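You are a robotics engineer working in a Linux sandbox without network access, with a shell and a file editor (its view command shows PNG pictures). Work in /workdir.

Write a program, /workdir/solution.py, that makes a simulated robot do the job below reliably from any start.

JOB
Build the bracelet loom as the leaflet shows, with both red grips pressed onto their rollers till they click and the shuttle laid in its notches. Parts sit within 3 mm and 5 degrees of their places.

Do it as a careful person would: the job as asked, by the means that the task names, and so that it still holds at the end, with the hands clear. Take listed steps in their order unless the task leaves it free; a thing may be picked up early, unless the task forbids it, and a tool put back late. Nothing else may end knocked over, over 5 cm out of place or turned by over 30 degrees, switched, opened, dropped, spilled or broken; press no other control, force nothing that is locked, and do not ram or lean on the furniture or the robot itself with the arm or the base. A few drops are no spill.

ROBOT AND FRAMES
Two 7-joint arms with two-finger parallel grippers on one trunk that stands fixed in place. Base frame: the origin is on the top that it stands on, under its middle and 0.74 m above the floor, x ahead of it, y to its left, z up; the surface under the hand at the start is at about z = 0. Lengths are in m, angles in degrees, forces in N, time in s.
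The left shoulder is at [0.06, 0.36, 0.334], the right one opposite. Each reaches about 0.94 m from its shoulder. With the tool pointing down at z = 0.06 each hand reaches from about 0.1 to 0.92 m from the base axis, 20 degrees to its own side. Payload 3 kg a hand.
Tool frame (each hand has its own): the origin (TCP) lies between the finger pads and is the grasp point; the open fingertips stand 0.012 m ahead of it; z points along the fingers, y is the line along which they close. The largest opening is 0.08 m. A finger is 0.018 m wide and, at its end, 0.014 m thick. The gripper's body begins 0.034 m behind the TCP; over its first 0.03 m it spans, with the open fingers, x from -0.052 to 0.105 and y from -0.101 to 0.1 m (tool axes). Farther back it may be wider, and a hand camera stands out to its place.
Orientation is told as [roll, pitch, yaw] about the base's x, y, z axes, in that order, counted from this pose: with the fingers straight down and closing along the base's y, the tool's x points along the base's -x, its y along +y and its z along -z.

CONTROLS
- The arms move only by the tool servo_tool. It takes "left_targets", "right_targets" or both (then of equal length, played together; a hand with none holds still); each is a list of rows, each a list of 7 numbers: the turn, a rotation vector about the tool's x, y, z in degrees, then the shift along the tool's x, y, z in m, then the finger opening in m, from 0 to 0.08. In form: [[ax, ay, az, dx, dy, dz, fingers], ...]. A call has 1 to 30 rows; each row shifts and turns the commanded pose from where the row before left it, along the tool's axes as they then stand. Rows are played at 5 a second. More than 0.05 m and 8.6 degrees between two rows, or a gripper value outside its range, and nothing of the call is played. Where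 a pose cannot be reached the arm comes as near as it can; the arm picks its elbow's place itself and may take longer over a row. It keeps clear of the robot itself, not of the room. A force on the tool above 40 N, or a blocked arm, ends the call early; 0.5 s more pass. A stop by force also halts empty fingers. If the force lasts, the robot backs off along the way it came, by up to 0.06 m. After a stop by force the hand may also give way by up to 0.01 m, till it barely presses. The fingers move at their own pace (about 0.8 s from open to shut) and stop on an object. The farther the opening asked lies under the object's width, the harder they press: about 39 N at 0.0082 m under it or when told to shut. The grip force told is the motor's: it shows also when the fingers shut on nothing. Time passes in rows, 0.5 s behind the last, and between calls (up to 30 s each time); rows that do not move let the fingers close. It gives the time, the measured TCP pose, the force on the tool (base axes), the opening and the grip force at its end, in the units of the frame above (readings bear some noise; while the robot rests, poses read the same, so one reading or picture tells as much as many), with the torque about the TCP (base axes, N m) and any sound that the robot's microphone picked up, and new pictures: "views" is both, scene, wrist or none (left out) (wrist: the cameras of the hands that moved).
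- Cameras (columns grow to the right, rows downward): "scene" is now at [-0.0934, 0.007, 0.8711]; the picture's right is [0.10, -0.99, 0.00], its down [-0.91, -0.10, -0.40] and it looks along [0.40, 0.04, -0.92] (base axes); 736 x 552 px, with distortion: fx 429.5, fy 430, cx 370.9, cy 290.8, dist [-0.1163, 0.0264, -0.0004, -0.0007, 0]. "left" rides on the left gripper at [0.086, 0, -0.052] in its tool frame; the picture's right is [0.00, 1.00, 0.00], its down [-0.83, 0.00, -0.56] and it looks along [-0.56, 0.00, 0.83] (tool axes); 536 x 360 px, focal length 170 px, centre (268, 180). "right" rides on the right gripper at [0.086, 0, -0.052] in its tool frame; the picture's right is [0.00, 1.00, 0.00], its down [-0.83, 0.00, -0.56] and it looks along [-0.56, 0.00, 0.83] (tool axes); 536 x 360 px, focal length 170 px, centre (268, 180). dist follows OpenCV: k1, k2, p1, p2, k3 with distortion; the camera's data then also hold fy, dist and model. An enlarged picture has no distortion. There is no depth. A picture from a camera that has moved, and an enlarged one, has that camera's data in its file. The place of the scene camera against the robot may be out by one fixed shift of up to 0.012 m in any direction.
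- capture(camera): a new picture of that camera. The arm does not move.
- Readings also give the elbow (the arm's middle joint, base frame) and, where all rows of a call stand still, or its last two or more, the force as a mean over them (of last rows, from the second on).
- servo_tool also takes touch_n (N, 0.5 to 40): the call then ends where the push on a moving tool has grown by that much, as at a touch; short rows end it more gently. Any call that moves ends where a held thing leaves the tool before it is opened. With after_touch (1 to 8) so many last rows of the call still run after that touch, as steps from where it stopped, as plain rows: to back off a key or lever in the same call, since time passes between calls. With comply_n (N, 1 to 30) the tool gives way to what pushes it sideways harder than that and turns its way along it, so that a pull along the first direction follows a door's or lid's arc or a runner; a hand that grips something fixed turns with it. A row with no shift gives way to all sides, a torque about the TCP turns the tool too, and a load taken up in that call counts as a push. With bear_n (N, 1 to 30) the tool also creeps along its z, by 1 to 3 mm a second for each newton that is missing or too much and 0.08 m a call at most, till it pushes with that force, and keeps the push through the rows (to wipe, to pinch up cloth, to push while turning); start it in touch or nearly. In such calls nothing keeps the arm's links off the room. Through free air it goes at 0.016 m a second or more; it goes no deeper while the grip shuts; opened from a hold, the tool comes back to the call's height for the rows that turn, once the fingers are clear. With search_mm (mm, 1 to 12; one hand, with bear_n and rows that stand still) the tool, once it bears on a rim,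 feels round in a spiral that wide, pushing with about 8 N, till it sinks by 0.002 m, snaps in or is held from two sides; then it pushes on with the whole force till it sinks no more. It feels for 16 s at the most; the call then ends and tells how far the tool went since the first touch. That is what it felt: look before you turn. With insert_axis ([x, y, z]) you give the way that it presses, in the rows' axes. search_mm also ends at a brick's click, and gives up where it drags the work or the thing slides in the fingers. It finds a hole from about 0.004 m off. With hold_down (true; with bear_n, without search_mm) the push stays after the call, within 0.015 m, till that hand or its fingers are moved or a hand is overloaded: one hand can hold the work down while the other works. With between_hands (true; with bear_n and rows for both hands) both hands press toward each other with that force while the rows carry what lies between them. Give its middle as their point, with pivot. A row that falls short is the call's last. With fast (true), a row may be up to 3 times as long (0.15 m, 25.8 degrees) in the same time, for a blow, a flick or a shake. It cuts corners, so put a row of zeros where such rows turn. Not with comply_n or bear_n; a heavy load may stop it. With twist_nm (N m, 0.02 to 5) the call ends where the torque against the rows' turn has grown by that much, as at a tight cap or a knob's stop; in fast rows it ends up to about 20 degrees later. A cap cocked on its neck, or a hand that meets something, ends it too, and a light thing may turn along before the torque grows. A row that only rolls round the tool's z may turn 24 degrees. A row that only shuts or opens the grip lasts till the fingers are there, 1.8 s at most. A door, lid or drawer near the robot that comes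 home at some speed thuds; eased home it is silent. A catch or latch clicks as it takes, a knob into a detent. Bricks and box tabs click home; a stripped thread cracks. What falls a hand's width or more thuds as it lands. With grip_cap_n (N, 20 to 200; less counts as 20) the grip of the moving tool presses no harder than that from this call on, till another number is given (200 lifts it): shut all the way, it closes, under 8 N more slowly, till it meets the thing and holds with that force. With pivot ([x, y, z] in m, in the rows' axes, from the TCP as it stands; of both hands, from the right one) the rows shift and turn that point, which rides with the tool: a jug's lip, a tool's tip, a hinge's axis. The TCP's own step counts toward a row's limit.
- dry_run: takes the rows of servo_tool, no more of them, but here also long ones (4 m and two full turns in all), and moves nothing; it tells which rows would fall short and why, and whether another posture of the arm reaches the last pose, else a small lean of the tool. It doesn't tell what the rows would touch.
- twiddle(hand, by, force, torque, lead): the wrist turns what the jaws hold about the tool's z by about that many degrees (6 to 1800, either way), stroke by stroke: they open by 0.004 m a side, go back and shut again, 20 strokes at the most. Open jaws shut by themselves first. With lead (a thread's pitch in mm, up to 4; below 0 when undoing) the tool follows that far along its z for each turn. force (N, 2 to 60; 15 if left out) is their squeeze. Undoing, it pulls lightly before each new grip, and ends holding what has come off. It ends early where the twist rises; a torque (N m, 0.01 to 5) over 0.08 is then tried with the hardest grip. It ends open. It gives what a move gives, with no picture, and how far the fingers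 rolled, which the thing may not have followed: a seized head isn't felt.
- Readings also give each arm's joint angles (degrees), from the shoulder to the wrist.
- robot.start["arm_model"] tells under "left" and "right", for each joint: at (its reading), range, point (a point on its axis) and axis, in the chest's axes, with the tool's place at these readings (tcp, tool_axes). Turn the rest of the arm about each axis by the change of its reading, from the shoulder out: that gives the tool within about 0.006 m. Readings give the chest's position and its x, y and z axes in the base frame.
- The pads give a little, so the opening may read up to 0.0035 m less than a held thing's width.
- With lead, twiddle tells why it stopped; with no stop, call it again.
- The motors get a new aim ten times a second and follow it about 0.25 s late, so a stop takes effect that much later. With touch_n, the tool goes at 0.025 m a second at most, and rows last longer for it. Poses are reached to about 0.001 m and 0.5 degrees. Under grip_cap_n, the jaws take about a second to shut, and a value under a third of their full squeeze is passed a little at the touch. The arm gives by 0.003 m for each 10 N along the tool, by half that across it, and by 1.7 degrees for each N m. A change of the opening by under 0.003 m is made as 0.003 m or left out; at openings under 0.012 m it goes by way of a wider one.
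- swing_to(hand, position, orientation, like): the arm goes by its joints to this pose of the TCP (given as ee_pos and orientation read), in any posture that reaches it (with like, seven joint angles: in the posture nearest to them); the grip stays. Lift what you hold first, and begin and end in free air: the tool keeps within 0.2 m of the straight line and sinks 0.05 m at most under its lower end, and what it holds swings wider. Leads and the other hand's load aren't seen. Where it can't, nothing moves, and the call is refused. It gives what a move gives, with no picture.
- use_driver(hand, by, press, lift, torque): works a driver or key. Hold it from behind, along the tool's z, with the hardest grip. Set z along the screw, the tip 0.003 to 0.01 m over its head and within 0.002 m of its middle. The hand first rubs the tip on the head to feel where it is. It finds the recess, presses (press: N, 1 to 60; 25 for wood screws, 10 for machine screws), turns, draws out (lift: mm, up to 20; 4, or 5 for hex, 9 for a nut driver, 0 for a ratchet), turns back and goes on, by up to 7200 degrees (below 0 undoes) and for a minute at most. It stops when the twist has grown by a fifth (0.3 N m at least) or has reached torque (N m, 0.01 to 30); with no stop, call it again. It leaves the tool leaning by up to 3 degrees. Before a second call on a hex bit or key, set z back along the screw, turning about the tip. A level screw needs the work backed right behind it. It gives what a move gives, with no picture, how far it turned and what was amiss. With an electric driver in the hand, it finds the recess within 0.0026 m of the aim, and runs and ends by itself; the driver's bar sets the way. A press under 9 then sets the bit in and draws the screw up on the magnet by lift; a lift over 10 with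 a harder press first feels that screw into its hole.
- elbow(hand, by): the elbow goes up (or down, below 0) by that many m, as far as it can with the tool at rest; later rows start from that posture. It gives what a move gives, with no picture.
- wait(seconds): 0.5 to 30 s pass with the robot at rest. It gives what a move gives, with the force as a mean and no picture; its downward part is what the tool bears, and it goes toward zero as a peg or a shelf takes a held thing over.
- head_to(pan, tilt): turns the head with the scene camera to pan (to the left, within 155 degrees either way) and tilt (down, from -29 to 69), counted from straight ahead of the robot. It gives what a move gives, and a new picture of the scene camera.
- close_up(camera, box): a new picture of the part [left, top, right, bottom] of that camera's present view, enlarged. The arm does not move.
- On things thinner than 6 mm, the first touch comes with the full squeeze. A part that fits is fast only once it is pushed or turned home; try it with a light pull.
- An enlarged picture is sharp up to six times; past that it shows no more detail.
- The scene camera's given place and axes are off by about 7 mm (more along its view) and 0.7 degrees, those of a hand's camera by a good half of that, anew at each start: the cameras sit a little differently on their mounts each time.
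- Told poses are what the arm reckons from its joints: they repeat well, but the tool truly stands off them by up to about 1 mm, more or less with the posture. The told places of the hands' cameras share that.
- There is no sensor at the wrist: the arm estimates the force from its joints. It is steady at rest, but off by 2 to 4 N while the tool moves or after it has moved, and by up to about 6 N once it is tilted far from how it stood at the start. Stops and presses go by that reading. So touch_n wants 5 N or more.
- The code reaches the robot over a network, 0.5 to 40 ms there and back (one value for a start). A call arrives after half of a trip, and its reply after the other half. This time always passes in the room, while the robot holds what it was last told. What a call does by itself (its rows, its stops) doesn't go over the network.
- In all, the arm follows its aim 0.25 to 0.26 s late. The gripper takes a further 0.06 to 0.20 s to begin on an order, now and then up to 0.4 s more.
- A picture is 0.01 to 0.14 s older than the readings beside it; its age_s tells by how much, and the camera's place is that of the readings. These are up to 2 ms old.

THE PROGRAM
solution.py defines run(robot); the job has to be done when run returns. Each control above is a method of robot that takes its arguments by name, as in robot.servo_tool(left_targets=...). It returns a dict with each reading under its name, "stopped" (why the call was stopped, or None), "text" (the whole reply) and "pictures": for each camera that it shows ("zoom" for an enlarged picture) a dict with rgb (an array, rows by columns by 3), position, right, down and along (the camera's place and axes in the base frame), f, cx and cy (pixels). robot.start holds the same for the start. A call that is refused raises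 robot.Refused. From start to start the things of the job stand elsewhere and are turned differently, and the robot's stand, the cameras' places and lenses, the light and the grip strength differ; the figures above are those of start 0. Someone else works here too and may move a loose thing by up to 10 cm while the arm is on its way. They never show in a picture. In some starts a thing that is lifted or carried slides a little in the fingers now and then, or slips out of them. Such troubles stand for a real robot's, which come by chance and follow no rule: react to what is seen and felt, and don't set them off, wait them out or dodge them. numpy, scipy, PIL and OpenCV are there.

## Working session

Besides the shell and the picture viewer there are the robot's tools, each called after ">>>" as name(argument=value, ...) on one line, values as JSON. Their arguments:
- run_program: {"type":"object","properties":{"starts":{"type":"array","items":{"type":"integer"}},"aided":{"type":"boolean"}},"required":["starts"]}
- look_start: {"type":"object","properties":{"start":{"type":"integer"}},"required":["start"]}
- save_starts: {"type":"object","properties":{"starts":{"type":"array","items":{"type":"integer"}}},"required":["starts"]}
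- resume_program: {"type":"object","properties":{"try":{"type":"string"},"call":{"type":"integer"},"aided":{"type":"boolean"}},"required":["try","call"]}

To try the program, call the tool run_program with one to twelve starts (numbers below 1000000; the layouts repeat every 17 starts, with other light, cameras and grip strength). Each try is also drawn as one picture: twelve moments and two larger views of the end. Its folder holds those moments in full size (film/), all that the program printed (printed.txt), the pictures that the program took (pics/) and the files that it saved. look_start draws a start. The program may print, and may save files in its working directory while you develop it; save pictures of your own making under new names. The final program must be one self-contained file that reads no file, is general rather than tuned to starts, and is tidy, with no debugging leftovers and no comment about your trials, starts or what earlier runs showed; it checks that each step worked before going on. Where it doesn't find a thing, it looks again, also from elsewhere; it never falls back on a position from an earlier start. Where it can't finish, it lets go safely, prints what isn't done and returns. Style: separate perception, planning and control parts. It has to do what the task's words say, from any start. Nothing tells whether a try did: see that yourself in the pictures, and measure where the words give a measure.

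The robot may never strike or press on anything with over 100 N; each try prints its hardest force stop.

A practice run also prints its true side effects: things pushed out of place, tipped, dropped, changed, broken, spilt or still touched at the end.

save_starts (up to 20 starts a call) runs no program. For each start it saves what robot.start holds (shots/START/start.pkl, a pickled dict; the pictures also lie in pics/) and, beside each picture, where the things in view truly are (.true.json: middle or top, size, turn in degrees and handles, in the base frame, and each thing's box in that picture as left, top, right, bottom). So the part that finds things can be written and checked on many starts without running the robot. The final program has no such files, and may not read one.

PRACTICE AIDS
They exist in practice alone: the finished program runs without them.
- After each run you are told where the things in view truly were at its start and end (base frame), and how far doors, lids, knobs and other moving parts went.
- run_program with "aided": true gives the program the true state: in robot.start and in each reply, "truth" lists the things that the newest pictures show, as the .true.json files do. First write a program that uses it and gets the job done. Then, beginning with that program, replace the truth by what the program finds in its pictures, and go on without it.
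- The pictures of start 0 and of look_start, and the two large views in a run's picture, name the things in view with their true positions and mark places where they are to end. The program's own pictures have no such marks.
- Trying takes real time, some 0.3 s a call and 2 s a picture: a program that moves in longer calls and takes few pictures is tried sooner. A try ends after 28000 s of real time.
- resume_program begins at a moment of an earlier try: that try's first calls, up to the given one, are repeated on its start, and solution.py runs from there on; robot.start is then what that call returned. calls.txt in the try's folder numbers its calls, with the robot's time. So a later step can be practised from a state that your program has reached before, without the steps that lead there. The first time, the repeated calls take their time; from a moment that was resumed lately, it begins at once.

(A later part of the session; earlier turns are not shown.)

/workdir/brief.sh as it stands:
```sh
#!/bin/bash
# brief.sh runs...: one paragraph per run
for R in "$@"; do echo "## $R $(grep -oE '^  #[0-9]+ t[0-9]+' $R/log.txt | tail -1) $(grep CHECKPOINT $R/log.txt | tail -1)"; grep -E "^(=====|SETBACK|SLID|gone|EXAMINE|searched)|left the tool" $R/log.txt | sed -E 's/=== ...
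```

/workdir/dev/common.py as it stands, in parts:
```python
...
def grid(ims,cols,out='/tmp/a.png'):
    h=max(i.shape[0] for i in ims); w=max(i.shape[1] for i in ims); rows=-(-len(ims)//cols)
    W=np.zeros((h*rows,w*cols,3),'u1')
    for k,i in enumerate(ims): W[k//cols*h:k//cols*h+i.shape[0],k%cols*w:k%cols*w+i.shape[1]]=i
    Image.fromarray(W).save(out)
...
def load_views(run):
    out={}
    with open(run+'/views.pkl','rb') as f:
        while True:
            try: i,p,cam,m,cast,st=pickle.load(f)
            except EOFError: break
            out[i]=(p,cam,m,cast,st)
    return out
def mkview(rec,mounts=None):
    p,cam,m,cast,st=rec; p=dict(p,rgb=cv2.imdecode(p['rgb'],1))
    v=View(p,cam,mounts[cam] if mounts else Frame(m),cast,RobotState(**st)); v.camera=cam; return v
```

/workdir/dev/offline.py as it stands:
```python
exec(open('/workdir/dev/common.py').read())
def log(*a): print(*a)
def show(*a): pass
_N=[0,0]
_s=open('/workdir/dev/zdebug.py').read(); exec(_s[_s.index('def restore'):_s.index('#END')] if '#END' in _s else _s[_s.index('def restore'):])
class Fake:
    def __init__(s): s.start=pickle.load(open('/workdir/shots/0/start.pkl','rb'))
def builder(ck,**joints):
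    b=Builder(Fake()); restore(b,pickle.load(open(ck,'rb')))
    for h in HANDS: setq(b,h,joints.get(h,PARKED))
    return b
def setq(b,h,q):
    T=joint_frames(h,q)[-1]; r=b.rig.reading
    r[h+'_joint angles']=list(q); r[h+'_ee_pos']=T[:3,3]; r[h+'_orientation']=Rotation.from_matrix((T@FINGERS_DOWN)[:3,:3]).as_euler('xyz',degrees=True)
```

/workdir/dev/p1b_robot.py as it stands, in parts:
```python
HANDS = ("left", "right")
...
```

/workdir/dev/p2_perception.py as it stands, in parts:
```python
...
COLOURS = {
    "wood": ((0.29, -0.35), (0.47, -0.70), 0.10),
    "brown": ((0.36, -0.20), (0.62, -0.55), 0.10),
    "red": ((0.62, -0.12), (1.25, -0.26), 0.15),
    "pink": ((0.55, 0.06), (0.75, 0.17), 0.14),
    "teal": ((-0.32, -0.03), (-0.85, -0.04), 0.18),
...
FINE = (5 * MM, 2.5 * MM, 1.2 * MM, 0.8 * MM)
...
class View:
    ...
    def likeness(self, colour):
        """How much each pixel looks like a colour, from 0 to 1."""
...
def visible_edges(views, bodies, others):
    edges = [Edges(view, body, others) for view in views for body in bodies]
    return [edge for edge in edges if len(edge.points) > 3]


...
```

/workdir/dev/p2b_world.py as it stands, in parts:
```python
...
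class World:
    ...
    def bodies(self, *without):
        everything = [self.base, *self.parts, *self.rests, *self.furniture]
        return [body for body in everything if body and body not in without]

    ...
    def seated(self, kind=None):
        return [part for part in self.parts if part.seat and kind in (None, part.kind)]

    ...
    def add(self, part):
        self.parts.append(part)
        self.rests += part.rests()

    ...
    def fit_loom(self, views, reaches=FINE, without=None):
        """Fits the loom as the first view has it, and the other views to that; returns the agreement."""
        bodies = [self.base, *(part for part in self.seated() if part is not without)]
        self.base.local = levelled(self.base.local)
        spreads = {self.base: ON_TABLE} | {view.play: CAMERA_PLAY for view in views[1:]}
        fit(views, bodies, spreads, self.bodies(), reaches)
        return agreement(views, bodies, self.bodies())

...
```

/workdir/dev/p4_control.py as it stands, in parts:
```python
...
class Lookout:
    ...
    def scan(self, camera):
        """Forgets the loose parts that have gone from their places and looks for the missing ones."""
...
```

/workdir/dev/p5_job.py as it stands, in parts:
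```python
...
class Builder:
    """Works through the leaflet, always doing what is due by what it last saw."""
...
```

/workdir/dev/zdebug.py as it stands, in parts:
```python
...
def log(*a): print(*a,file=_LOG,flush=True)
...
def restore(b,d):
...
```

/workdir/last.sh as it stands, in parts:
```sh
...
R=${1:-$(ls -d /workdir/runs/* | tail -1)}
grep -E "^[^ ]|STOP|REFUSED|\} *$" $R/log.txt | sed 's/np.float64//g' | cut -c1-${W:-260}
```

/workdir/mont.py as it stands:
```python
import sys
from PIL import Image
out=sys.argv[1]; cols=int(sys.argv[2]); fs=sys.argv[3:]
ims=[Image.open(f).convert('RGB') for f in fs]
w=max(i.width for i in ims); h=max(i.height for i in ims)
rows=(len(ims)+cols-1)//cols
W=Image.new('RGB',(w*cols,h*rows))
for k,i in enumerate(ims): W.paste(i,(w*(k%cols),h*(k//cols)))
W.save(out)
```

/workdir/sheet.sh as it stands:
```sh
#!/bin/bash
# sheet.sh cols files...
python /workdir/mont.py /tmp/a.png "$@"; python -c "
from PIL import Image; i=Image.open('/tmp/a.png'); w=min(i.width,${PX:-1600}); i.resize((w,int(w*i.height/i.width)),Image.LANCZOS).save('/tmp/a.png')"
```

>>> run_program(starts=[0,4,6,8,9,10,12,13,14], aided=true)

```text
start 0: the program ran to its end; ended at 1024 s after 616 calls; force stops 0; side effects: none; picture: runs/025_start0/film.png
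truly, at the start (base frame, m): loom base middle [0.225, 0.032, 0.011], turned 176.0 degrees; loom side middle [0.391, 0.31, 0.04], turned -69.0 degrees; warp roller middle [0.326, -0.308, 0.013], turned -105.0 degrees; warp comb middle [0.323, -0.193, 0.022], turned -78.0 degrees; loom side middle [0.451, 0.333, 0.04], turned -69.0 degrees; warp roller middle [0.369, -0.399, 0.013], turned -98.0 degrees; warp comb middle [0.372, -0.183, 0.022], turned -78.0 degrees; heddle middle [0.426, -0.171, 0.042], turned -78.0 degrees; shuttle middle [0.075, 0.21, 0.009], turned -38.0 degrees; roller grip middle [0.247, -0.089, 0.011], turned -89.0 degrees; roller grip middle [0.149, -0.113, 0.011], turned 160.0 degrees; leaflet middle [0.634, 0.05, 0.133], turned -90.0 degrees; parts rest middle [0.421, 0.321, 0.014], turned -69.0 degrees; parts rest middle [0.374, -0.182, 0.009], turned -78.0 degrees
truly, at the end (base frame, m): loom base middle [0.263, 0.046, 0.011], turned 177.0 degrees; loom side middle [0.266, 0.091, 0.044], turned 177.0 degrees; warp roller middle [0.369, 0.047, 0.057], turned 177.0 degrees; warp comb middle [0.328, 0.042, 0.074], turned -94.0 degrees; loom side middle [0.261, 0.001, 0.044], turned 176.0 degrees; warp roller middle [0.159, 0.06, 0.057], turned 177.0 degrees; warp comb middle [0.198, 0.05, 0.074], turned -93.0 degrees; heddle middle [0.281, 0.045, 0.066], turned -93.0 degrees; shuttle middle [0.239, 0.047, 0.074], turned 87.0 degrees; roller grip middle [0.372, 0.103, 0.057], turned -3.0 degrees; roller grip middle [0.162, 0.116, 0.057], turned -3.0 degrees; parts rest middle [0.421, 0.321, 0.014], turned -69.0 degrees
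Setback: the shuttle has slid in the fingers or its place has moved
Setback: the grip is not where it was

start 4: the program ran to its end; ended at 915 s after 545 calls; force stops 0; side effects: loom knob is still touched; picture: runs/025_start4/film.png
truly, at the start (base frame, m): loom base middle [0.212, -0.138, 0.011], turned -173.0 degrees; loom side middle [0.341, 0.204, 0.04], turned -90.0 degrees; warp roller middle [0.38, -0.419, 0.013], turned -95.0 degrees; warp comb middle [0.33, -0.312, 0.022], turned -96.0 degrees; loom side middle [0.406, 0.204, 0.04], turned -90.0 degrees; warp roller middle [0.31, -0.503, 0.013], turned -123.0 degrees; warp comb middle [0.379, -0.317, 0.022], turned -96.0 degrees; heddle middle [0.434, -0.324, 0.042], turned -96.0 degrees; shuttle middle [0.159, 0.071, 0.009], turned -119.0 degrees; roller grip middle [0.398, -0.086, 0.011], turned 97.0 degrees; roller grip middle [0.24, -0.291, 0.011], turned -142.0 degrees; leaflet middle [0.58, -0.026, 0.133], turned -89.0 degrees; parts rest middle [0.382, -0.318, 0.009], turned -96.0 degrees; parts rest middle [0.374, 0.204, 0.014], turned -90.0 degrees
truly, at the end (base frame, m): loom base middle [0.25, -0.137, 0.011], turned -154.0 degrees; loom side middle [0.231, -0.096, 0.044], turned -154.0 degrees; warp roller middle [0.342, -0.084, 0.057], turned -154.0 degrees; warp comb middle [0.33, -0.312, 0.022], turned -96.0 degrees; loom side middle [0.27, -0.178, 0.044], turned -154.0 degrees; warp roller middle [0.153, -0.178, 0.057], turned -154.0 degrees; warp comb middle [0.379, -0.317, 0.022], turned -96.0 degrees; heddle middle [0.434, -0.324, 0.042], turned -96.0 degrees; shuttle middle [0.159, 0.071, 0.009], turned -119.0 degrees; roller grip middle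 [0.116, -0.101, 0.057], turned 26.0 degrees; roller grip middle [0.318, -0.033, 0.057], turned -154.0 degrees; leaflet middle [0.58, -0.026, 0.133], turned -89.0 degrees; parts rest middle [0.382, -0.318, 0.009], turned -96.0 degrees; parts rest middle [0.374, 0.204, 0.014], turned -90.0 degrees
Setback: the grip is not seen in the hand
Setback: the grip is not seen in the hand
Setback: the grip is not seen in the hand
Setback: the grip is not seen in the hand
Setback: the grip is not seen in the hand
Setback: the grip is not seen in the hand
Setback: the grip is not seen in the hand
Setback: the grip is not seen in the hand
Not done: right grip, left comb, right comb, heddle, shuttle

start 6: the program ran to its end; ended at 1050 s after 695 calls; force stops 0; side effects: none; picture: runs/025_start6/film.png
truly, at the start (base frame, m): loom base middle [0.261, 0.014, 0.011], turned 10.0 degrees; loom side middle [0.365, 0.332, 0.04], turned -81.0 degrees; warp roller middle [0.39, -0.317, 0.013], turned -74.0 degrees; warp comb middle [0.349, -0.197, 0.022], turned -88.0 degrees; loom side middle [0.429, 0.342, 0.04], turned -81.0 degrees; warp roller middle [0.338, -0.409, 0.013], turned -66.0 degrees; warp comb middle [0.399, -0.195, 0.022], turned -88.0 degrees; heddle middle [0.454, -0.192, 0.042], turned -88.0 degrees; shuttle middle [0.165, 0.231, 0.009], turned -114.0 degrees; roller grip middle [0.171, -0.12, 0.011], turned 16.0 degrees; roller grip middle [0.264, -0.195, 0.011], turned 121.0 degrees; leaflet middle [0.607, 0.112, 0.133], turned -95.0 degrees; parts rest middle [0.397, 0.337, 0.014], turned -81.0 degrees; parts rest middle [0.402, -0.195, 0.009], turned -88.0 degrees
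truly, at the end (base frame, m): loom base middle [0.297, 0.011, 0.011], turned -5.0 degrees; loom side middle [0.293, -0.034, 0.044], turned 175.0 degrees; warp roller middle [0.193, 0.028, 0.057], turned 175.0 degrees; warp comb middle [0.232, 0.017, 0.074], turned -95.0 degrees; loom side middle [0.301, 0.056, 0.044], turned 175.0 degrees; warp roller middle [0.402, 0.009, 0.057], turned 175.0 degrees; warp comb middle [0.361, 0.005, 0.074], turned 85.0 degrees; heddle middle [0.315, 0.009, 0.066], turned -95.0 degrees; shuttle middle [0.272, 0.013, 0.074], turned 85.0 degrees; roller grip middle [0.198, 0.084, 0.057], turned -5.0 degrees; roller grip middle [0.407, 0.065, 0.057], turned 175.0 degrees; parts rest middle [0.397, 0.337, 0.014], turned -81.0 degrees
Setback: the left hand was stopped: out of reach
Setback: the right hand was stopped: stopped in row 2 (right hand): the force on the tool 
Setback: the left hand was stopped: stopped in row 2 (left hand): the force on the tool ch

start 8: the program ran to its end; ended at 955 s after 609 calls; force stops 0; side effects: none; picture: runs/025_start8/film.png
truly, at the start (base frame, m): loom base middle [0.255, -0.031, 0.011], turned -62.0 degrees; loom side middle [0.386, 0.271, 0.04], turned -81.0 degrees; warp roller middle [0.413, -0.42, 0.013], turned -94.0 degrees; warp comb middle [0.33, -0.321, 0.022], turned -93.0 degrees; loom side middle [0.45, 0.282, 0.04], turned -81.0 degrees; warp roller middle [0.233, -0.409, 0.013], turned -102.0 degrees; warp comb middle [0.38, -0.323, 0.022], turned -93.0 degrees; heddle middle [0.434, -0.326, 0.042], turned -93.0 degrees; shuttle middle [0.246, 0.268, 0.009], turned -67.0 degrees; roller grip middle [0.44, -0.198, 0.011], turned 39.0 degrees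; roller grip middle [0.382, -0.602, 0.011], turned 166.0 degrees; leaflet middle [0.611, -0.041, 0.133], turned -90.0 degrees; parts rest middle [0.382, -0.323, 0.009], turned -93.0 degrees
truly, at the end (base frame, m): loom base middle [0.251, -0.034, 0.011], turned -64.0 degrees; loom side middle [0.211, -0.054, 0.044], turned 116.0 degrees; warp roller middle [0.304, -0.124, 0.057], turned 116.0 degrees; warp comb middle [0.281, -0.092, 0.074], turned -154.0 degrees; loom side middle [0.292, -0.014, 0.044], turned 116.0 degrees; warp roller middle [0.211, 0.064, 0.057], turned 116.0 degrees; warp comb middle [0.223, 0.024, 0.074], turned -154.0 degrees; heddle middle [0.26, -0.05, 0.066], turned -154.0 degrees; shuttle middle [0.24, -0.011, 0.074], turned -154.0 degrees; roller grip middle [0.355, -0.099, 0.057], turned 116.0 degrees; roller grip middle [0.262, 0.089, 0.057], turned -64.0 degrees; parts rest middle [0.381, -0.323, 0.009], turned -93.0 degrees; parts rest middle [0.418, 0.277, 0.014], turned -81.0 degrees
Setback: the left grip does not go in

start 9: the program ran to its end; ended at 349 s after 218 calls; force stops 0; side effects: loom side is still touched; picture: runs/025_start9/film.png
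truly, at the start (base frame, m): loom base middle [0.21, -0.017, 0.011], turned 53.0 degrees; loom side middle [0.245, 0.312, 0.04], turned -87.0 degrees; warp roller middle [0.251, -0.38, 0.013], turned -89.0 degrees; warp comb middle [0.293, -0.26, 0.022], turned -72.0 degrees; loom side middle [0.31, 0.315, 0.04], turned -87.0 degrees; warp roller middle [0.439, -0.362, 0.013], turned -71.0 degrees; warp comb middle [0.341, -0.245, 0.022], turned -72.0 degrees; heddle middle [0.393, -0.228, 0.042], turned -72.0 degrees; shuttle middle [0.149, 0.237, 0.009], turned 76.0 degrees; roller grip middle [0.165, -0.301, 0.011], turned 163.0 degrees; roller grip middle [0.361, -0.499, 0.011], turned -10.0 degrees; leaflet middle [0.55, -0.037, 0.133], turned -91.0 degrees; parts rest middle [0.343, -0.244, 0.009], turned -72.0 degrees
truly, at the end (base frame, m): loom base middle [0.21, -0.017, 0.011], turned 53.0 degrees; loom side middle [0.245, 0.312, 0.04], turned -87.0 degrees; warp roller middle [0.251, -0.38, 0.013], turned -89.0 degrees; warp comb middle [0.293, -0.26, 0.022], turned -72.0 degrees; loom side middle [0.246, -0.044, 0.068], turned 54.0 degrees; warp roller middle [0.439, -0.362, 0.013], turned -71.0 degrees; warp comb middle [0.341, -0.245, 0.022], turned -72.0 degrees; heddle middle [0.393, -0.228, 0.042], turned -72.0 degrees; shuttle middle [0.149, 0.237, 0.009], turned 76.0 degrees; roller grip middle [0.165, -0.301, 0.011], turned 163.0 degrees; roller grip middle [0.361, -0.499, 0.011], turned -10.0 degrees; parts rest middle [0.343, -0.244, 0.009], turned -72.0 degrees; leaflet middle [0.55, -0.037, 0.133], turned -91.0 degrees; parts rest middle [0.277, 0.313, 0.014], turned -87.0 degrees
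Setback: the side is not seen in the hand
Setback: the side is not seen in the hand
Setback: the side is not seen in the hand
Setback: the loom is not where it was
Setback: the side is not seen in the hand
Setback: the side is not seen in the hand
Setback: the side is not seen in the hand
Setback: the loom is not where it was
Not done: back side, front side, left roller, right roller, left grip, right grip, left comb, right comb, heddle, shuttle

start 10: the program ran to its end; ended at 1010 s after 618 calls; force stops 0; side effects: none; picture: runs/025_start10/film.png
truly, at the start (base frame, m): loom base middle [0.222, -0.03, 0.011], turned 19.0 degrees; loom side middle [0.352, 0.233, 0.04], turned -98.0 degrees; warp roller middle [0.239, -0.307, 0.013], turned -96.0 degrees; warp comb middle [0.424, -0.225, 0.022], turned -116.0 degrees; loom side middle [0.416, 0.225, 0.04], turned -98.0 degrees; warp roller middle [0.272, -0.406, 0.013], turned -112.0 degrees; warp comb middle [0.469, -0.247, 0.022], turned -116.0 degrees; heddle middle [0.518, -0.271, 0.042], turned -116.0 degrees; shuttle middle [0.251, 0.308, 0.009], turned -102.0 degrees; roller grip middle [0.436, -0.087, 0.011], turned 58.0 degrees; roller grip middle [0.36, -0.553, 0.011], turned -114.0 degrees; leaflet middle [0.613, 0.066, 0.133], turned -92.0 degrees; parts rest middle [0.471, -0.248, 0.009], turned -116.0 degrees; parts rest middle [0.384, 0.229, 0.014], turned -98.0 degrees
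truly, at the end (base frame, m): loom base middle [0.259, -0.047, 0.011], turned 38.0 degrees; loom side middle [0.232, -0.011, 0.044], turned 38.0 degrees; warp roller middle [0.347, 0.011, 0.057], turned 38.0 degrees; warp comb middle [0.208, -0.086, 0.074], turned -52.0 degrees; loom side middle [0.287, -0.083, 0.044], turned 37.0 degrees; warp roller middle [0.181, -0.116, 0.057], turned 38.0 degrees; warp comb middle [0.311, -0.007, 0.074], turned -53.0 degrees; heddle middle [0.246, -0.058, 0.066], turned -52.0 degrees; shuttle middle [0.251, 0.308, 0.009], turned -102.0 degrees; roller grip middle [0.215, -0.161, 0.057], turned -142.0 degrees; roller grip middle [0.382, -0.034, 0.057], turned 38.0 degrees; parts rest middle [0.384, 0.229, 0.014], turned -98.0 degrees; leaflet middle [0.613, 0.066, 0.133], turned -92.0 degrees
Setback: the grip has been moved
Setback: the grip has been moved
Setback: the grip has been moved
Setback: the grip has been moved
Setback: the grip has been moved
Setback: the grip has been moved
Setback: the right hand was stopped: out of reach
Setback: the right hand was stopped: out of reach
Not done: shuttle

start 12: the program ran to its end; ended at 3117 s after 1479 calls; force stops 0; side effects: loom knob is still touched; picture: runs/025_start12/film.png
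truly, at the start (base frame, m): loom base middle [0.201, -0.113, 0.011], turned -179.0 degrees; loom side middle [0.378, 0.152, 0.04], turned -87.0 degrees; warp roller middle [0.446, -0.524, 0.013], turned -76.0 degrees; warp comb middle [0.248, -0.436, 0.022], turned -71.0 degrees; loom side middle [0.442, 0.156, 0.04], turned -87.0 degrees; warp roller middle [0.293, -0.61, 0.013], turned -97.0 degrees; warp comb middle [0.296, -0.42, 0.022], turned -71.0 degrees; heddle middle [0.348, -0.402, 0.042], turned -71.0 degrees; shuttle middle [0.25, 0.267, 0.009], turned -16.0 degrees; roller grip middle [0.206, -0.251, 0.011], turned 71.0 degrees; roller grip middle [0.406, -0.156, 0.011], turned -34.0 degrees; leaflet middle [0.617, -0.134, 0.133], turned -86.0 degrees; parts rest middle [0.298, -0.419, 0.009], turned -71.0 degrees; parts rest middle [0.41, 0.154, 0.014], turned -87.0 degrees
truly, at the end (base frame, m): loom base middle [0.201, -0.115, 0.011], turned -179.0 degrees; loom side middle [0.201, -0.16, 0.044], turned -179.0 degrees; warp roller middle [0.096, -0.109, 0.057], turned -179.0 degrees; warp comb middle [0.248, -0.436, 0.022], turned -71.0 degrees; loom side middle [0.2, -0.069, 0.044], turned -179.0 degrees; warp roller middle [0.305, -0.106, 0.057], turned -179.0 degrees; warp comb middle [0.296, -0.42, 0.022], turned -71.0 degrees; heddle middle [0.348, -0.402, 0.042], turned -71.0 degrees; shuttle middle [0.25, 0.267, 0.009], turned -16.0 degrees; roller grip middle [0.305, -0.049, 0.057], turned 1.0 degrees; roller grip middle [0.479, 0.359, 0.01], turned -30.0 degrees; parts rest middle [0.409, 0.154, 0.014], turned -86.0 degrees; parts rest middle [0.298, -0.419, 0.009], turned -71.0 degrees
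Setback: the grip has been moved
Setback: the grip has been moved
Setback: the loom is not where it was
Setback: the loom is not where it was
Setback: the loom is not where it was
Setback: the loom is not where it was
Setback: the left arm was stopped: stopped (left hand): the held thing left the tool; the 
Setback: the left hand was stopped: stopped in row 3 (left hand): the held thing left the 
Not done: right grip, left comb, right comb, heddle, shuttle

start 13: the program ran to its end; ended at 959 s after 533 calls; force stops 0; side effects: loom knob is still touched; picture: runs/025_start13/film.png
truly, at the start (base frame, m): loom base middle [0.367, -0.028, 0.011], turned -125.0 degrees; loom side middle [0.346, 0.294, 0.04], turned -66.0 degrees; warp roller middle [0.363, -0.382, 0.013], turned -86.0 degrees; warp comb middle [0.306, -0.279, 0.022], turned -91.0 degrees; loom side middle [0.405, 0.321, 0.04], turned -66.0 degrees; warp roller middle [0.327, -0.532, 0.013], turned -100.0 degrees; warp comb middle [0.356, -0.28, 0.022], turned -91.0 degrees; heddle middle [0.411, -0.281, 0.042], turned -91.0 degrees; shuttle middle [0.087, 0.109, 0.009], turned -110.0 degrees; roller grip middle [0.157, -0.167, 0.011], turned -28.0 degrees; leaflet middle [0.617, -0.006, 0.133], turned -91.0 degrees; parts rest middle [0.358, -0.28, 0.009], turned -91.0 degrees; parts rest middle [0.376, 0.307, 0.014], turned -66.0 degrees
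truly, at the end (base frame, m): loom base middle [0.367, -0.028, 0.011], turned -125.0 degrees; loom side middle [0.404, -0.053, 0.044], turned -125.0 degrees; warp roller middle [0.421, 0.063, 0.057], turned -125.0 degrees; warp comb middle [0.306, -0.279, 0.022], turned -91.0 degrees; loom side middle [0.329, -0.002, 0.044], turned -125.0 degrees; warp roller middle [0.301, -0.109, 0.057], turned -125.0 degrees; shuttle middle [0.053, 0.131, 0.009], turned -169.0 degrees; roller grip middle [0.374, 0.095, 0.057], turned -125.0 degrees; roller grip middle [0.232, -0.061, 0.057], turned -124.0 degrees; parts rest middle [0.358, -0.28, 0.009], turned -91.0 degrees; leaflet middle [0.617, -0.006, 0.133], turned -91.0 degrees; parts rest middle [0.376, 0.307, 0.014], turned -65.0 degrees
Setback: the grip has been moved
Setback: the grip has been moved
Setback: the grip is not seen in the hand
Setback: the grip has been moved
Setback: the right arm was stopped: stopped (right hand): the held thing left the tool; th
Setback: the grip is not seen in the hand
Setback: the grip is not seen in the hand
Setback: the grip is not seen in the hand
Not done: right grip, left comb, right comb, heddle, shuttle

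start 14: the program ran to its end; ended at 1046 s after 645 calls; force stops 0; side effects: none; picture: runs/025_start14/film.png
truly, at the start (base frame, m): loom base middle [0.293, 0.056, 0.011], turned -89.0 degrees; loom side middle [0.275, 0.373, 0.04], turned -62.0 degrees; warp roller middle [0.317, -0.324, 0.013], turned -76.0 degrees; warp comb middle [0.265, -0.189, 0.022], turned -95.0 degrees; loom side middle [0.332, 0.403, 0.04], turned -62.0 degrees; warp roller middle [0.425, -0.384, 0.013], turned -93.0 degrees; warp comb middle [0.315, -0.194, 0.022], turned -95.0 degrees; heddle middle [0.37, -0.199, 0.042], turned -95.0 degrees; shuttle middle [0.098, 0.115, 0.009], turned -54.0 degrees; roller grip middle [0.404, -0.093, 0.011], turned 97.0 degrees; roller grip middle [0.21, -0.282, 0.011], turned -46.0 degrees; leaflet middle [0.554, 0.065, 0.133], turned -94.0 degrees; parts rest middle [0.318, -0.194, 0.009], turned -95.0 degrees; parts rest middle [0.303, 0.388, 0.014], turned -62.0 degrees
truly, at the end (base frame, m): loom base middle [0.293, 0.056, 0.011], turned -89.0 degrees; loom side middle [0.339, 0.056, 0.044], turned 91.0 degrees; warp roller middle [0.303, -0.05, 0.057], turned 91.0 degrees; warp comb middle [0.293, 0.12, 0.074], turned -179.0 degrees; loom side middle [0.249, 0.054, 0.044], turned 91.0 degrees; warp roller middle [0.299, 0.16, 0.057], turned 91.0 degrees; warp comb middle [0.295, -0.01, 0.074], turned 1.0 degrees; heddle middle [0.294, 0.038, 0.066], turned -179.0 degrees; shuttle middle [0.293, 0.08, 0.074], turned 1.0 degrees; roller grip middle [0.356, 0.161, 0.057], turned -89.0 degrees; roller grip middle [0.359, -0.049, 0.057], turned 91.0 degrees; parts rest middle [0.304, 0.388, 0.014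], turned -62.0 degrees
Setback: the right arm was stopped: stopped (right hand): the arm was blocked; the command
```

```bash
cd /workdir; W=70 ./brief.sh runs/025_start{0,4,6,8,9,10}
```

```text
## runs/025_start0   #616 t1023 CHECKPOINT 602 cpu 581
clear shuttle;SLID;SETBACK the shuttle has slid in the fingers or its place has moved;back side left 0.6;front side right 0.7;slide;left roller left 0.6;right roller right 4.0 lean 15;left grip left 7.5 lean 35;squeeze left grip 0.9;right grip right 8.6 lean 45;SETBACK the grip is not where it was;right grip right 8.0 lean 45;squeeze right grip 3.1;left comb left 1.8;right comb right 2.1;heddle right 0.2;shuttle right 1.7;EXAMINE heddle 0.83 [-0.02 0.08 -0.32 -0.1 -0.03 0.1 ];
## runs/025_start4   #543 t914 CHECKPOINT 534 cpu 477
clear grip;back side left 0.3;searched -1.21;front side left 1.0 lean 15;slide;left roller right 1.6;right roller right 10.3 lean 15;right roller left 3.0 lean 15;left grip right 8.1 lean 35;SLID;squeeze left grip 1.0;right grip left 11.2 lean 55;right grip left 1.3;SETBACK the grip is not seen in the hand;SETBACK the grip is not seen in the hand;SETBACK the grip is not seen in the hand;SETBACK the grip is not seen in the hand;SETBACK the grip is not seen in the hand;SETBACK the grip is not seen in the hand;SETBACK the grip is not seen in the hand;SETBACK the grip is not seen in the hand;
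## runs/025_start6   #695 t1049 CHECKPOINT 681 cpu 397
clear shuttle;front side left 0.2;back side left 1.3 lean 15;slide;EXAMINE front side 0.81 [ 0.79 -0.09 -0.12 0.07 0.15 0.25];right roller left 1.1;left roller right 2.4 lean 15;right grip right 6.7 lean 55;squeeze right grip 2.7;left grip right 6.8 lean 45;SETBACK the left hand was stopped: out of reach;EXAMINE left roller 0.86 [ -2.16 0.08 0.35 -11.96 -0.04 0.01];squeeze left grip 0.7;right comb left 1.8;left comb right 2.0;SETBACK the right hand was stopped: stopped in row 2 (right hand): the;left comb left 2.2;SETBACK the left hand was stopped: stopped in row 2 (left hand): the f;left comb left 3.5;EXAMINE left roller 0.83 [ 0.97 -0.34 -0.22 -16.64 0.02 -0. ];heddle left 0.4;EXAMINE left roller 0.82 [ 1.06 -0.39 -0.18 -18.55 0.13 -0.02];shuttle right 1.3;EXAMINE left roller 0.83 [ 1.02 -0.39 -0.13 -18.19 0.14 0. ];
## runs/025_start8   #609 t955 CHECKPOINT 595 cpu 393
front side left 0.3;searched -0.54;back side left 0.5;left roller right 3.2;right roller right 13.1 lean 15;right roller right 0.4;left grip right 5.7 lean 45;SETBACK the left grip does not go in;squeeze right grip 1.8;left grip left 9.9 lean 35;squeeze left grip 2.5;left comb left 2.0;right comb left 2.5;heddle right 0.2;shuttle right 1.7;
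## runs/025_start9   #216 t348 CHECKPOINT 206 cpu 336
front side right 0.6;SETBACK the side is not seen in the hand;SETBACK the side is not seen in the hand;SETBACK the side is not seen in the hand;SETBACK the loom is not where it was;SETBACK the side is not seen in the hand;SETBACK the side is not seen in the hand;SETBACK the side is not seen in the hand;SETBACK the loom is not where it was;
## runs/025_start10   #618 t1009 CHECKPOINT 615 cpu 489
front side left 0.4;back side right 0.6;slide;right roller left 0.7;left roller left 4.3 lean 15;right grip right 5.8 lean 45;SLID;squeeze right grip 0.9;left grip left 10.4;left grip left 6.3 lean 45;SETBACK the grip has been moved;left grip right 11.3 lean 35;SETBACK the grip has been moved;left grip left 6.3 lean 45;SETBACK the grip has been moved;left grip right 11.3 lean 35;SETBACK the grip has been moved;EXAMINE right roller 0.81 [ 1.68 0. 0.13 13.54 -0.11 -0.18];left grip left 6.3 lean 45;SETBACK the grip has been moved;left grip right 11.3 lean 35;SETBACK the grip has been moved;left grip left 6.3 lean 45;squeeze left grip 2.0;left comb left 1.9;right comb right 2.0;heddle right 0.3;shuttle right 3.6;SETBACK the right hand was stopped: out of reach;shuttle right 4.6;SETBACK the right hand was stopped: out of reach;
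```

```bash
cd /workdir; grep -vE "^found|^  #[0-9]+ t" runs/025_start9/log.txt | sed 's/np.float64//g; s/array//g; s/  */ /g' | cut -c1-230 | grep -A32 -m1 "=====" ; grep -E "^cal|^anch" runs/025_start9/log.txt | sed 's/array//g; s/  */ /g'; ls runs/025_start9/*.jpg | head -12 | tr '\n' ' '
```

```text
===== front side right 0.6 lean 0
 #68 view 40 right
confirm side 0.97 [ 0.4 0.54 0. 0. 0. -0.31]
 #70 view 41 right
confirm side 0.98 [ 0.07 -0.2 0. 0. 0. -0.01]
 #78 view 42 right
track side (0.91, ([-0.08, 0.27, -0.13, -0.01, -0.13, 0.27]))
deliver side right (0.2, 'lean', 0, '')
 #84 view 43 right
 #85 view 44 left
loom 0.6 base [ 0.39 -0.56 -0.11 -0.01 -0. -0.5 ] play [-0.34 -0.25 -0.73 -0.09 -0.07 0.02]
track side (0.47, ([ 0.27, 0.27, 0.06, 0.02, -0.25, 0.25])) (0.48, ([ 0.26, 0.25, 0.03, 0.03, -0.26, 0.27])) (0.48, ([ 0.26, 0.25, 0.03, 0.03, -0.26, 0.27]))
 #88 view 45 right
 #89 view 46 left
loom 0.45 base [ 0.13 -0.23 -0.02 0. 0. 0.01] play [ 0.52 1.99 0.66 -0.14 0.04 0.01]
loom 0.46 base [ 0.08 -0.21 -0.03 -0. 0. 0.01] play [-2.81 -2.82 -1.73 0.2 -0.2 -0.09]
track side (0.27, ([ 0.32, 0.54, 1.92, -0.02, 1.34, 0.08])) (0.28, ([ 1.01, 0.42, 1.98, -0. , 1.5 , 0.17])) (0.28, ([1.08, 0.41, 1.98, 0. , 1.51, 0.18]))
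SETBACK the side is not seen in the hand
 #95 view 47 scene
scene loom [0.82] [-0.55 0.74 0.51 0.01 -0.03 0.5 ]
 #96 view 48 scene
CHECKPOINT 96 cpu 316
 #97 view 49 right
track side (0.83, ([-0.23, 0.28, -0.09, 0.01, -0.23, 0.22])) (0.83, ([-0.28, 0.26, -0.12, 0.01, -0.29, 0.23])) (0.79, ([-0.42, 0.28, -0.61, 0.02, -0.73, 0.22]))
deliver side right (0.2, 'lean', 0, '')
 #103 view 50 right
 #104 view 51 left
loom 0.61 base [ 0.66 -0.47 -0.1 -0.01 0. -0.47] play [-0.63 -0.07 -0.6 -0.11 -0.07 -0.01]
track side (0.46, ([ 0.2 , 0.29, 0.06, -0.01, -0.3 , 0.23])) (0.46, ([ 0.21, 0.28, 0.03, -0.01, -0.33, 0.25])) (0.46, ([ 0.21, 0.28, 0.03, -0.01, -0.33, 0.25]))
 #107 view 52 right
 #108 view 53 left
loom 0.44 base [ 0.16 0.01 -0.2 -0. -0. 0.02] play [-0.69 0.64 -0.19 -0.04 -0.06 -0.02]
loom 0.47 base [ 0.09 0.04 -0.22 -0.01 -0.01 0.02] play [-5.07 -5.39 -2.9 0.39 -0.41 0. ]
cal [0.716 0.571 0.878 0.852 0.804 0.775 0.793] [210.14 -17.24 0. -0. -0. 53.23] {'scene': ([-6.4 , 0.75, -3.53, 0.08, 1.17, 0.17]), 'right': ([ 1.33, -0.49, 6.17, -0.08, -0.28, -0.05]), 'left': ([-1.98, -0.04, -1.63, -0.39, -0.04, -0.15])}
anchored [ 3.45 -0.78 -3.25 -0.02 0.54 -0.02] 0.846990066051483
runs/025_start9/o022.jpg runs/025_start9/o024.jpg runs/025_start9/o040.jpg runs/025_start9/o041.jpg runs/025_start9/o042.jpg runs/025_start9/o043.jpg runs/025_start9/o044.jpg runs/025_start9/o045.jpg runs/025_start9/o046.jpg runs/025_start9/o049.jpg runs/025_start9/o050.jpg runs/025_start9/o051.jpg 
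```

```bash
cd /workdir; ./sheet.sh 2 runs/025_start9/o04[3-6].jpg
```

```text
(no output)
```

View /tmp/a.png

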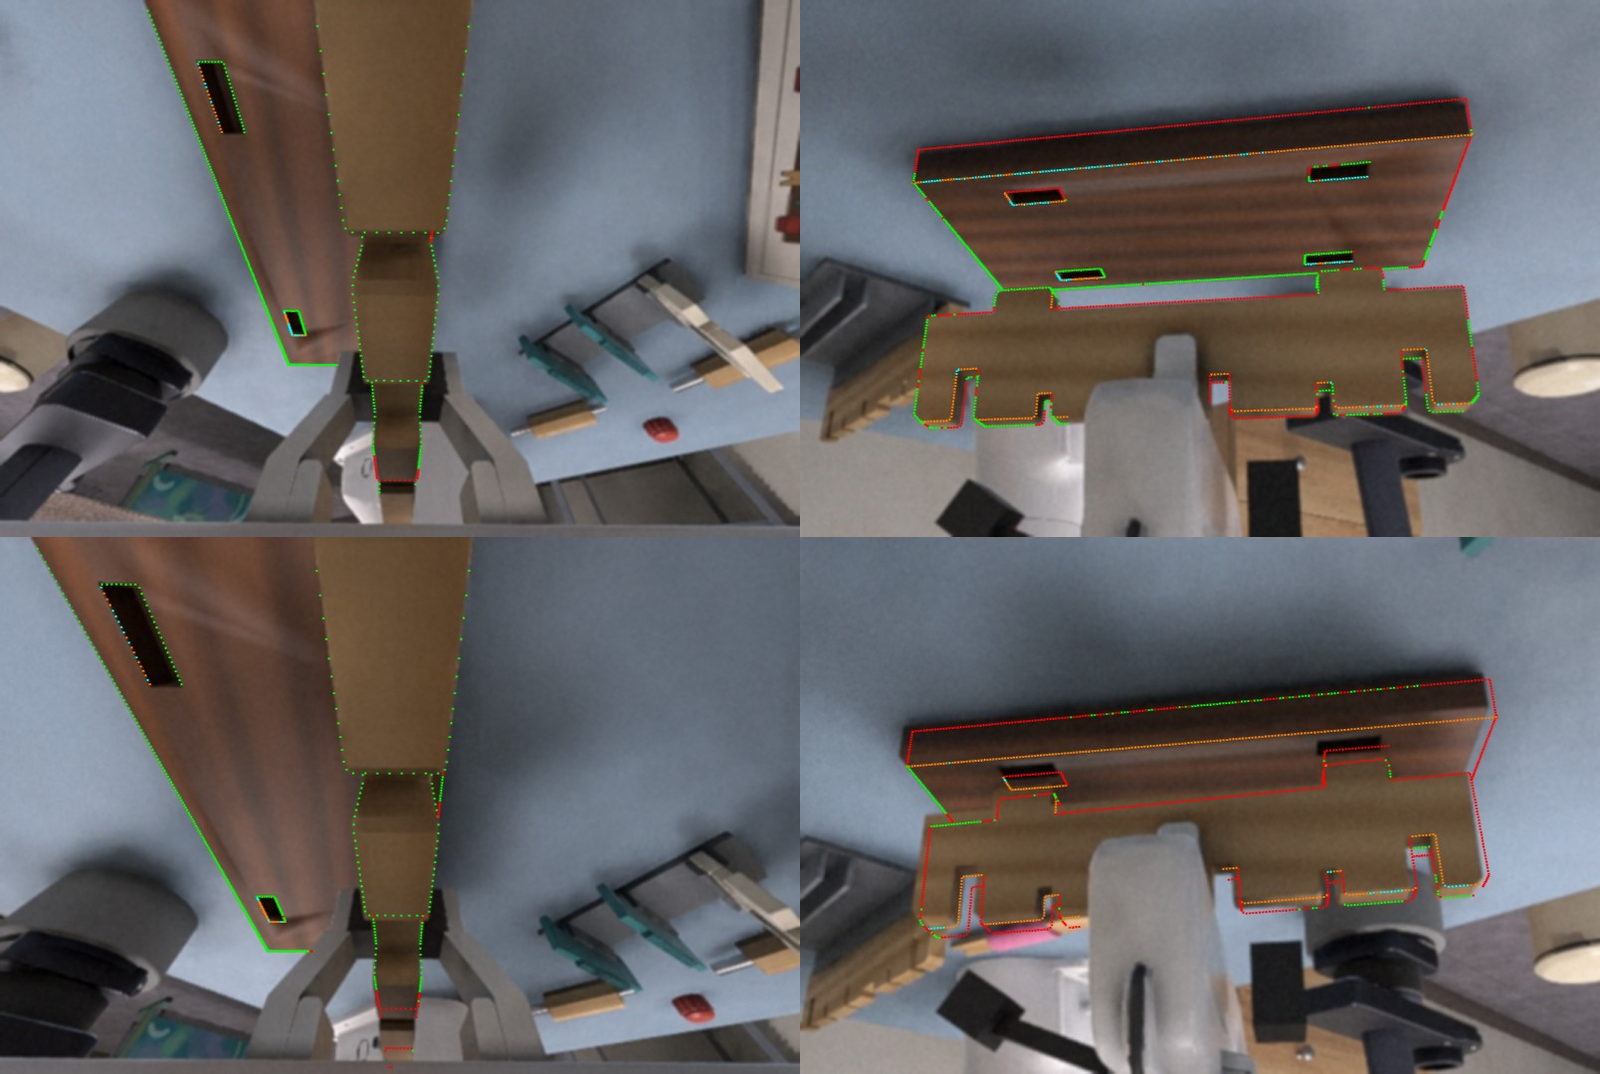

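```bash
cd /workdir; cat > ctx.sh <<'E'
#!/bin/bash
# ctx.sh run pattern before after [nth]
grep -vE "^found|^squeeze|INSPECT.*scene|^awk${X:-|^  #[0-9]+ t.*[0-9}] *$}" runs/$1/log.txt | sed -E 's/np.float64//g; s/array//g; s/ +/ /g; s/\[ /[/g; s/, / /g; s/ \]/]/g' > /tmp/ctx.txt
n=$(grep -nE "$2" /tmp/ctx.txt | sed -n "${5:-1}p" | cut -d: -f1); sed -n "$((n-$3)),$((n+$4))p" /tmp/ctx.txt | cut -c1-${W:-200}
E
chmod +x ctx.sh; X='|^  #[0-9]+ t' ./ctx.sh 025_start4 SETBACK 20 1; X='|^  #[0-9]+ t' ./ctx.sh 025_start13 "SETBACK.*not seen" 10 1
```

```text
 #405 t654.8 servo_tool left 2 [0.3851 0.3992 0.0159] [-0.1 -0.1 0.3] F [0.8 0.7 -0.2] M [-0.04 -0.1 0.0] g 0.0321 
 #406 t656.1 servo_tool left 1 {'touch_n': 14} [0.3853 0.3995 0.0361] [-0.1 -0.1 0.3] F [0.6 0.1 -1.8] M [0.09 -0.08 0.07] g 0.0321 
 #407 t657.6 servo_tool left 5 [0.3849 0.3991 0.0858] [-0.1 0.0 0.3] F [0.8 0.4 -1.0] M [0.04 0.02 0.01] g 0.0321 
 #408 view 136 left
track grip (0.71 ([0.42 -0.13 -0.29 -0.01 -0.03 0.01])) (0.71 ([0.9  -0.14 -0.81 -0.04 -1.99 0.01])) (0.71 ([0.91 -0.14 -0.82 -0.04 -1.99 0.02]))
deliver grip left (0.5 'lean' 0 '')
 #409 t660.1 servo_tool right 2 [0.4183 -0.4365 0.4133] [0.2 0.0 33.2] F [-0.8 0.8 -0.1] M [-0.02 -0.09 -0.19] g 0.0797 
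 #410 t661.9 swing_to left 0 [0.3449 0.2519 0.1333] [-1.5 3.1 -49.8] F [0.0 1.0 -0.9] M [0.12 -0.02 0.04] g 0.0321 dq2 
 #411 t665.1 swing_to left 0 [0.1147 -0.098 0.1268] [0.0 -0.2 116.0] F [1.2 1.7 -1.4] M [-0.08 0.09 0.06] g 0.0321 dq1 
 #412 t668.4 swing_to right 0 [0.3359 -0.1112 0.241] [0.1 -35.0 -179.9] F [-1.6 -1.8 -0.1] M [0.28 -0.35 -0.17] g 0.0797 dq2 
 #414 view 137 left
 #415 view 138 right
loom 0.85 base [0.96 0.81 0.35 -0. 0.02 -0.22] play [1.07 0.49 1.01 0.09 -0.04 -0.01]
track grip (0.8 ([0.31 -0.2  -0.14 -0.01 -0.05 -0.01])) (0.79 ([0.36 -0.2  -0.22 -0.02 -0.51 -0.03])) (0.79 ([0.36 -0.2  -0.22 -0.02 -0.51 -0.03]))
 #416 t673.6 servo_tool left 3 {'touch_n': 10.5} [0.1144 -0.0985 0.0564] [0.2 0.1 115.6] F [0.0 0.2 -0.1] M [0.11 -0.16 0.0] g 0.0321 
 #417 t674.7 servo_tool left 3 [0.1144 -0.0985 0.0566] [0.3 0.1 115.7] F [0.2 0.4 -0.2] M [0.09 -0.13 0.0] g 0.0321 
 #418 view 139 left
 #419 view 140 right
loom 0.85 base [-0.18 0.36 -0.13 0.01 0. -0.31] play [1.96 -0.86 1.14 -0.03 -0.24 0.05]
track grip (0.39 ([-0.11 0.19 0.41 -0.  0.03 0.01])) (0.47 ([0.98 0.04 1.64 -0.01 8.88 0.])) (0.3 ([-7.46 0.23 0.47 0.01 -2.28 0.01]))
SETBACK the grip is not seen in the hand
 #421 t681.2 servo_tool left 4 {'touch_n': 14} [0.1146 -0.0985 0.1601] [-0.1 -0.3 115.7] F [0.9 -0.1 -1.1] M [0.26 0.04 0.01] g 0.0321 
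 #289 view 107 right
 #290 view 108 left
loom 0.87 base [-2.32 -0.76 0.27 -0.02 -0.02 0.37] play [-0.98 0.6 -1.25 0.11 0.23 0.18]
track grip (0.72 ([-0.36 -0.7  -0.2  0.01 -0.03 -0.08])) (0.73 ([-0.34 -0.71 -0.27 0.01 -0.36 -0.14])) (0.73 ([-0.33 -0.71 -0.28 0.01 -0.38 -0.14]))
 #291 t531.0 servo_tool right 3 {'touch_n': 10.5} [0.2309 -0.0601 0.0573] [0.0 0.2 145.5] F [0.5 -0.5 1.0] M [0.16 0.05 -0.01] g 0.0322 
 #292 t532.2 servo_tool right 3 [0.231 -0.0603 0.0574] [0.0 0.1 145.4] F [0.4 -0.4 1.0] M [0.16 0.05 -0.02] g 0.0322 
 #293 view 109 right
 #294 view 110 left
loom 0.86 base [-0.29 0.63 0.08 -0.01 -0.04 0.11] play [-0.3 0.67 -2.33 0.22 0.3 0.14]
track grip (0.38 ([-0.08 -0.11 0.1  0.  0.01 -0.])) (0.4 ([-0.08 -0.22 0.88 -0.01 4.22 -0.01])) (0.23 ([-10.17 0.56 0.83 0.01 -15.03 0.03]))
SETBACK the grip is not seen in the hand
 #296 t538.6 servo_tool right 4 {'touch_n': 14} [0.2305 -0.0608 0.1592] [0.0 0.1 145.5] F [-0.5 0.1 0.5] M [-0.02 0.07 0.03] g 0.0322 
```

```bash
cd /workdir; sed -i 's/\${X:-|^  #\[0-9\]+ t.\*\[0-9}\] \*\$}/$X/' ctx.sh; sed -i '2a X=${X-"|^  #[0-9]+ t.* g [-0-9.]+ (dq[0-9]+)? *$"}' ctx.sh; cat ctx.sh; cat sheet.sh; ./sheet.sh 3 runs/025_start4/o1{38,39,40}.jpg runs/025_start13/o1{08,09,10}.jpg
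```

```text
#!/bin/bash
# ctx.sh run pattern before after [nth]
X=${X-"|^  #[0-9]+ t.* g [-0-9.]+ (dq[0-9]+)? *$"}
grep -vE "^found|^squeeze|INSPECT.*scene|^awk$X" runs/$1/log.txt | sed -E 's/np.float64//g; s/array//g; s/ +/ /g; s/\[ /[/g; s/, / /g; s/ \]/]/g' > /tmp/ctx.txt
n=$(grep -nE "$2" /tmp/ctx.txt | sed -n "${5:-1}p" | cut -d: -f1); sed -n "$((n-$3)),$((n+$4))p" /tmp/ctx.txt | cut -c1-${W:-200}
#!/bin/bash
# sheet.sh cols files...
python /workdir/mont.py /tmp/a.png "$@"; python -c "
from PIL import Image; i=Image.open('/tmp/a.png'); w=min(i.width,${PX:-1600}); i.resize((w,int(w*i.height/i.width)),Image.LANCZOS).save('/tmp/a.png')"
```

View /tmp/a.png

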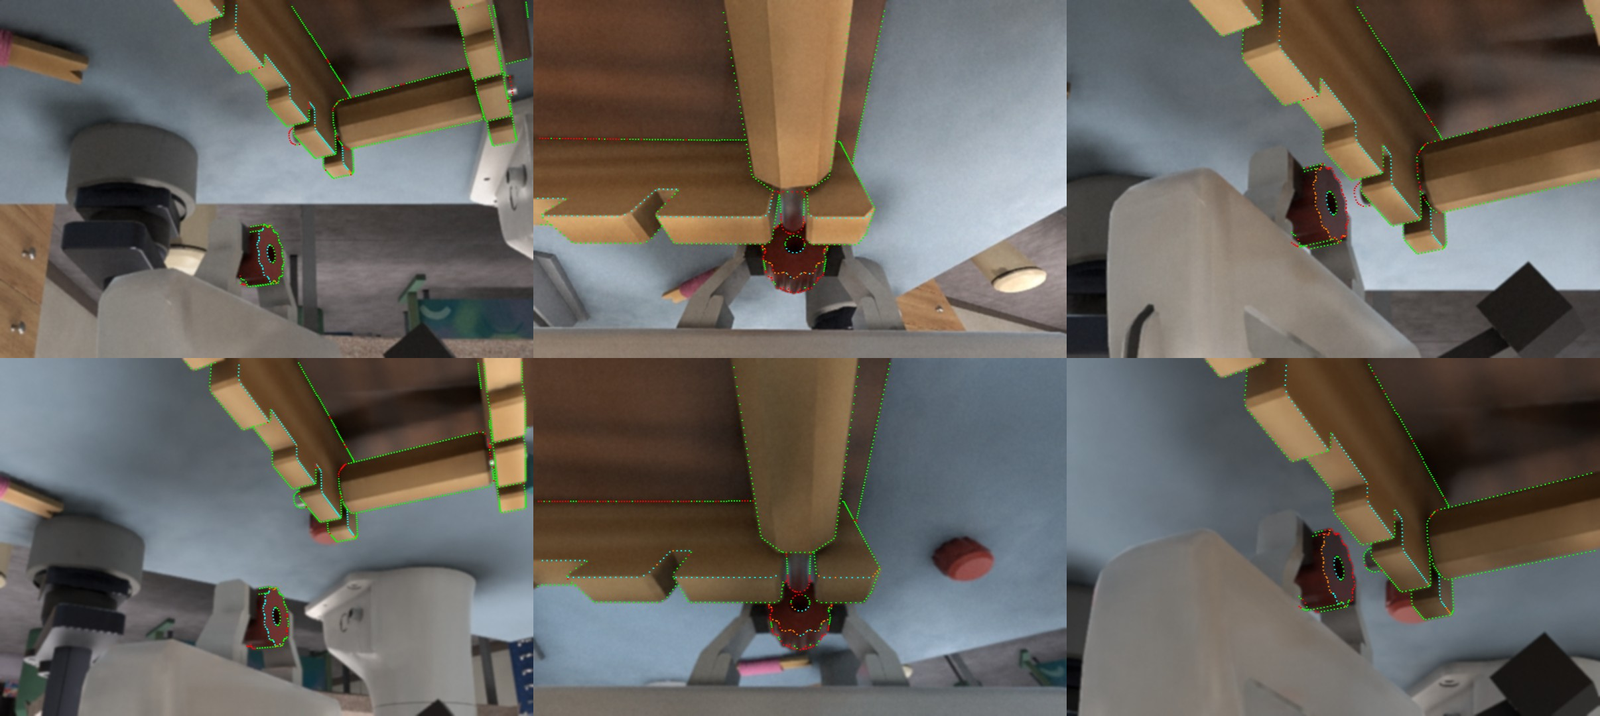

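```bash
cd /workdir; cat > dev/replay.py <<'E'
exec(open('/workdir/dev/offline.py').read())
def log(*a): pass
def load_worlds(run):
    out={}
    with open(run+'/worlds.pkl','rb') as f:
        while True:
            try: i,s,t=pickle.load(f)
            except EOFError: break
            out[i]=(s,t)
    return out
class Run:
    def __init__(s,name):
        s.name=name; s.path='/workdir/runs/'+name; s.V=load_views(s.path); s.W=load_worlds(s.path); s.lines=open(s.path+'/log.txt').read().split('\n')
    def at(s,i):
        restore(B,s.W[i][0]); return B.world
    def view(s,i): return mkview(s.V[i])
    def events(s,prefix):
        """(line, ids of the views taken just before it)"""
        ids=[]; fresh=True
        for l in s.lines:
            w=l.split()
            if len(w)>2 and w[1]=='view':
                ids=[int(w[2])] if fresh else ids+[int(w[2])]; fresh=False
            else:
                if l.startswith(prefix) and not fresh: yield l,ids
                fresh=True
B=Builder(Fake())
E
cat > dev/t_dark.py <<'E'
exec(open('/workdir/dev/replay.py').read())
import collections
D=collections.defaultdict(list)
for name in sys.argv[1:]:
    r=Run(name)
    for l,ids in list(r.events('loom'))[::3]:
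        if float(l.split()[1])<.55 or ids[-1]+1 not in r.W: continue
        w=r.at(ids[0]); vs=[r.view(i) for i in ids]; w.fit_loom(vs,FINE[1:3])
        for v in vs:
            for e in visible_edges([v],[w.base,*w.seated(),*filter(None,map(w.held,HANDS))],w.bodies()):
                e.scan(.001); p=(e.pixels-4*e.normals).round().astype(int).clip(0,v.size-1)[e.rim]
                for c in set(e.colours):
                    q=p[e.colours[e.rim]==c][::2]; D[c].append(np.c_[v.image[q[:,1],q[:,0]],v._chroma[q[:,1],q[:,0]],v.likeness(c)[q[:,1],q[:,0]]])
pickle.dump({c:np.vstack(d) for c,d in D.items()},open('/tmp/dark%s.pkl'%sys.argv[1],'wb'))
E
time (python dev/t_dark.py 025_start{0,4,6,8} & python dev/t_dark.py 025_start{9,10,13,14}; wait); cat > /tmp/p.py <<'E'
exec(open('/workdir/dev/common.py').read())
A=[pickle.load(open(f,'rb')) for f in glob.glob('/tmp/dark*.pkl')]; ims=[]
for c in ['wood','brown','red','teal','white']:
    d=np.vstack([a[c] for a in A]); b=d[:,:3].mean(1)
    for lo,hi in((0,20),(20,32),(32,50),(50,80),(80,256)):
        s=d[(b>=lo)&(b<hi)]; im=np.zeros((200,300,3),'u1'); P=lambda p:(np.array(p)*(110,-110)+(120,70)).round().astype(int)
        if len(s):
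            q=P(s[:,3:5]).clip(0,(299,199)); h=np.zeros((200,300)); np.add.at(h,(q[:,1],q[:,0]),1); im[:]=(255*(h/h.max())**.4)[...,None]
        a,e,w=COLOURS[c]
        for p in(a,e): cv2.circle(im,tuple(P(p).tolist()),int(w*110),(0,255,0))
        cv2.circle(im,tuple(P((0,0)).tolist()),2,(0,128,255),-1); cv2.rectangle(im,(0,0),(299,199),(90,90,90))
        cv2.putText(im,f"{c} {lo}-{hi} n{len(s)} L{s[:,5].mean() if len(s) else 0:.2f}",(3,194),0,.45,(255,255,0)); ims.append(im)
grid(ims,5)
E
python /tmp/p.py
```

```text
real	0m29.879s
user	0m47.380s
sys	0m0.524s
```

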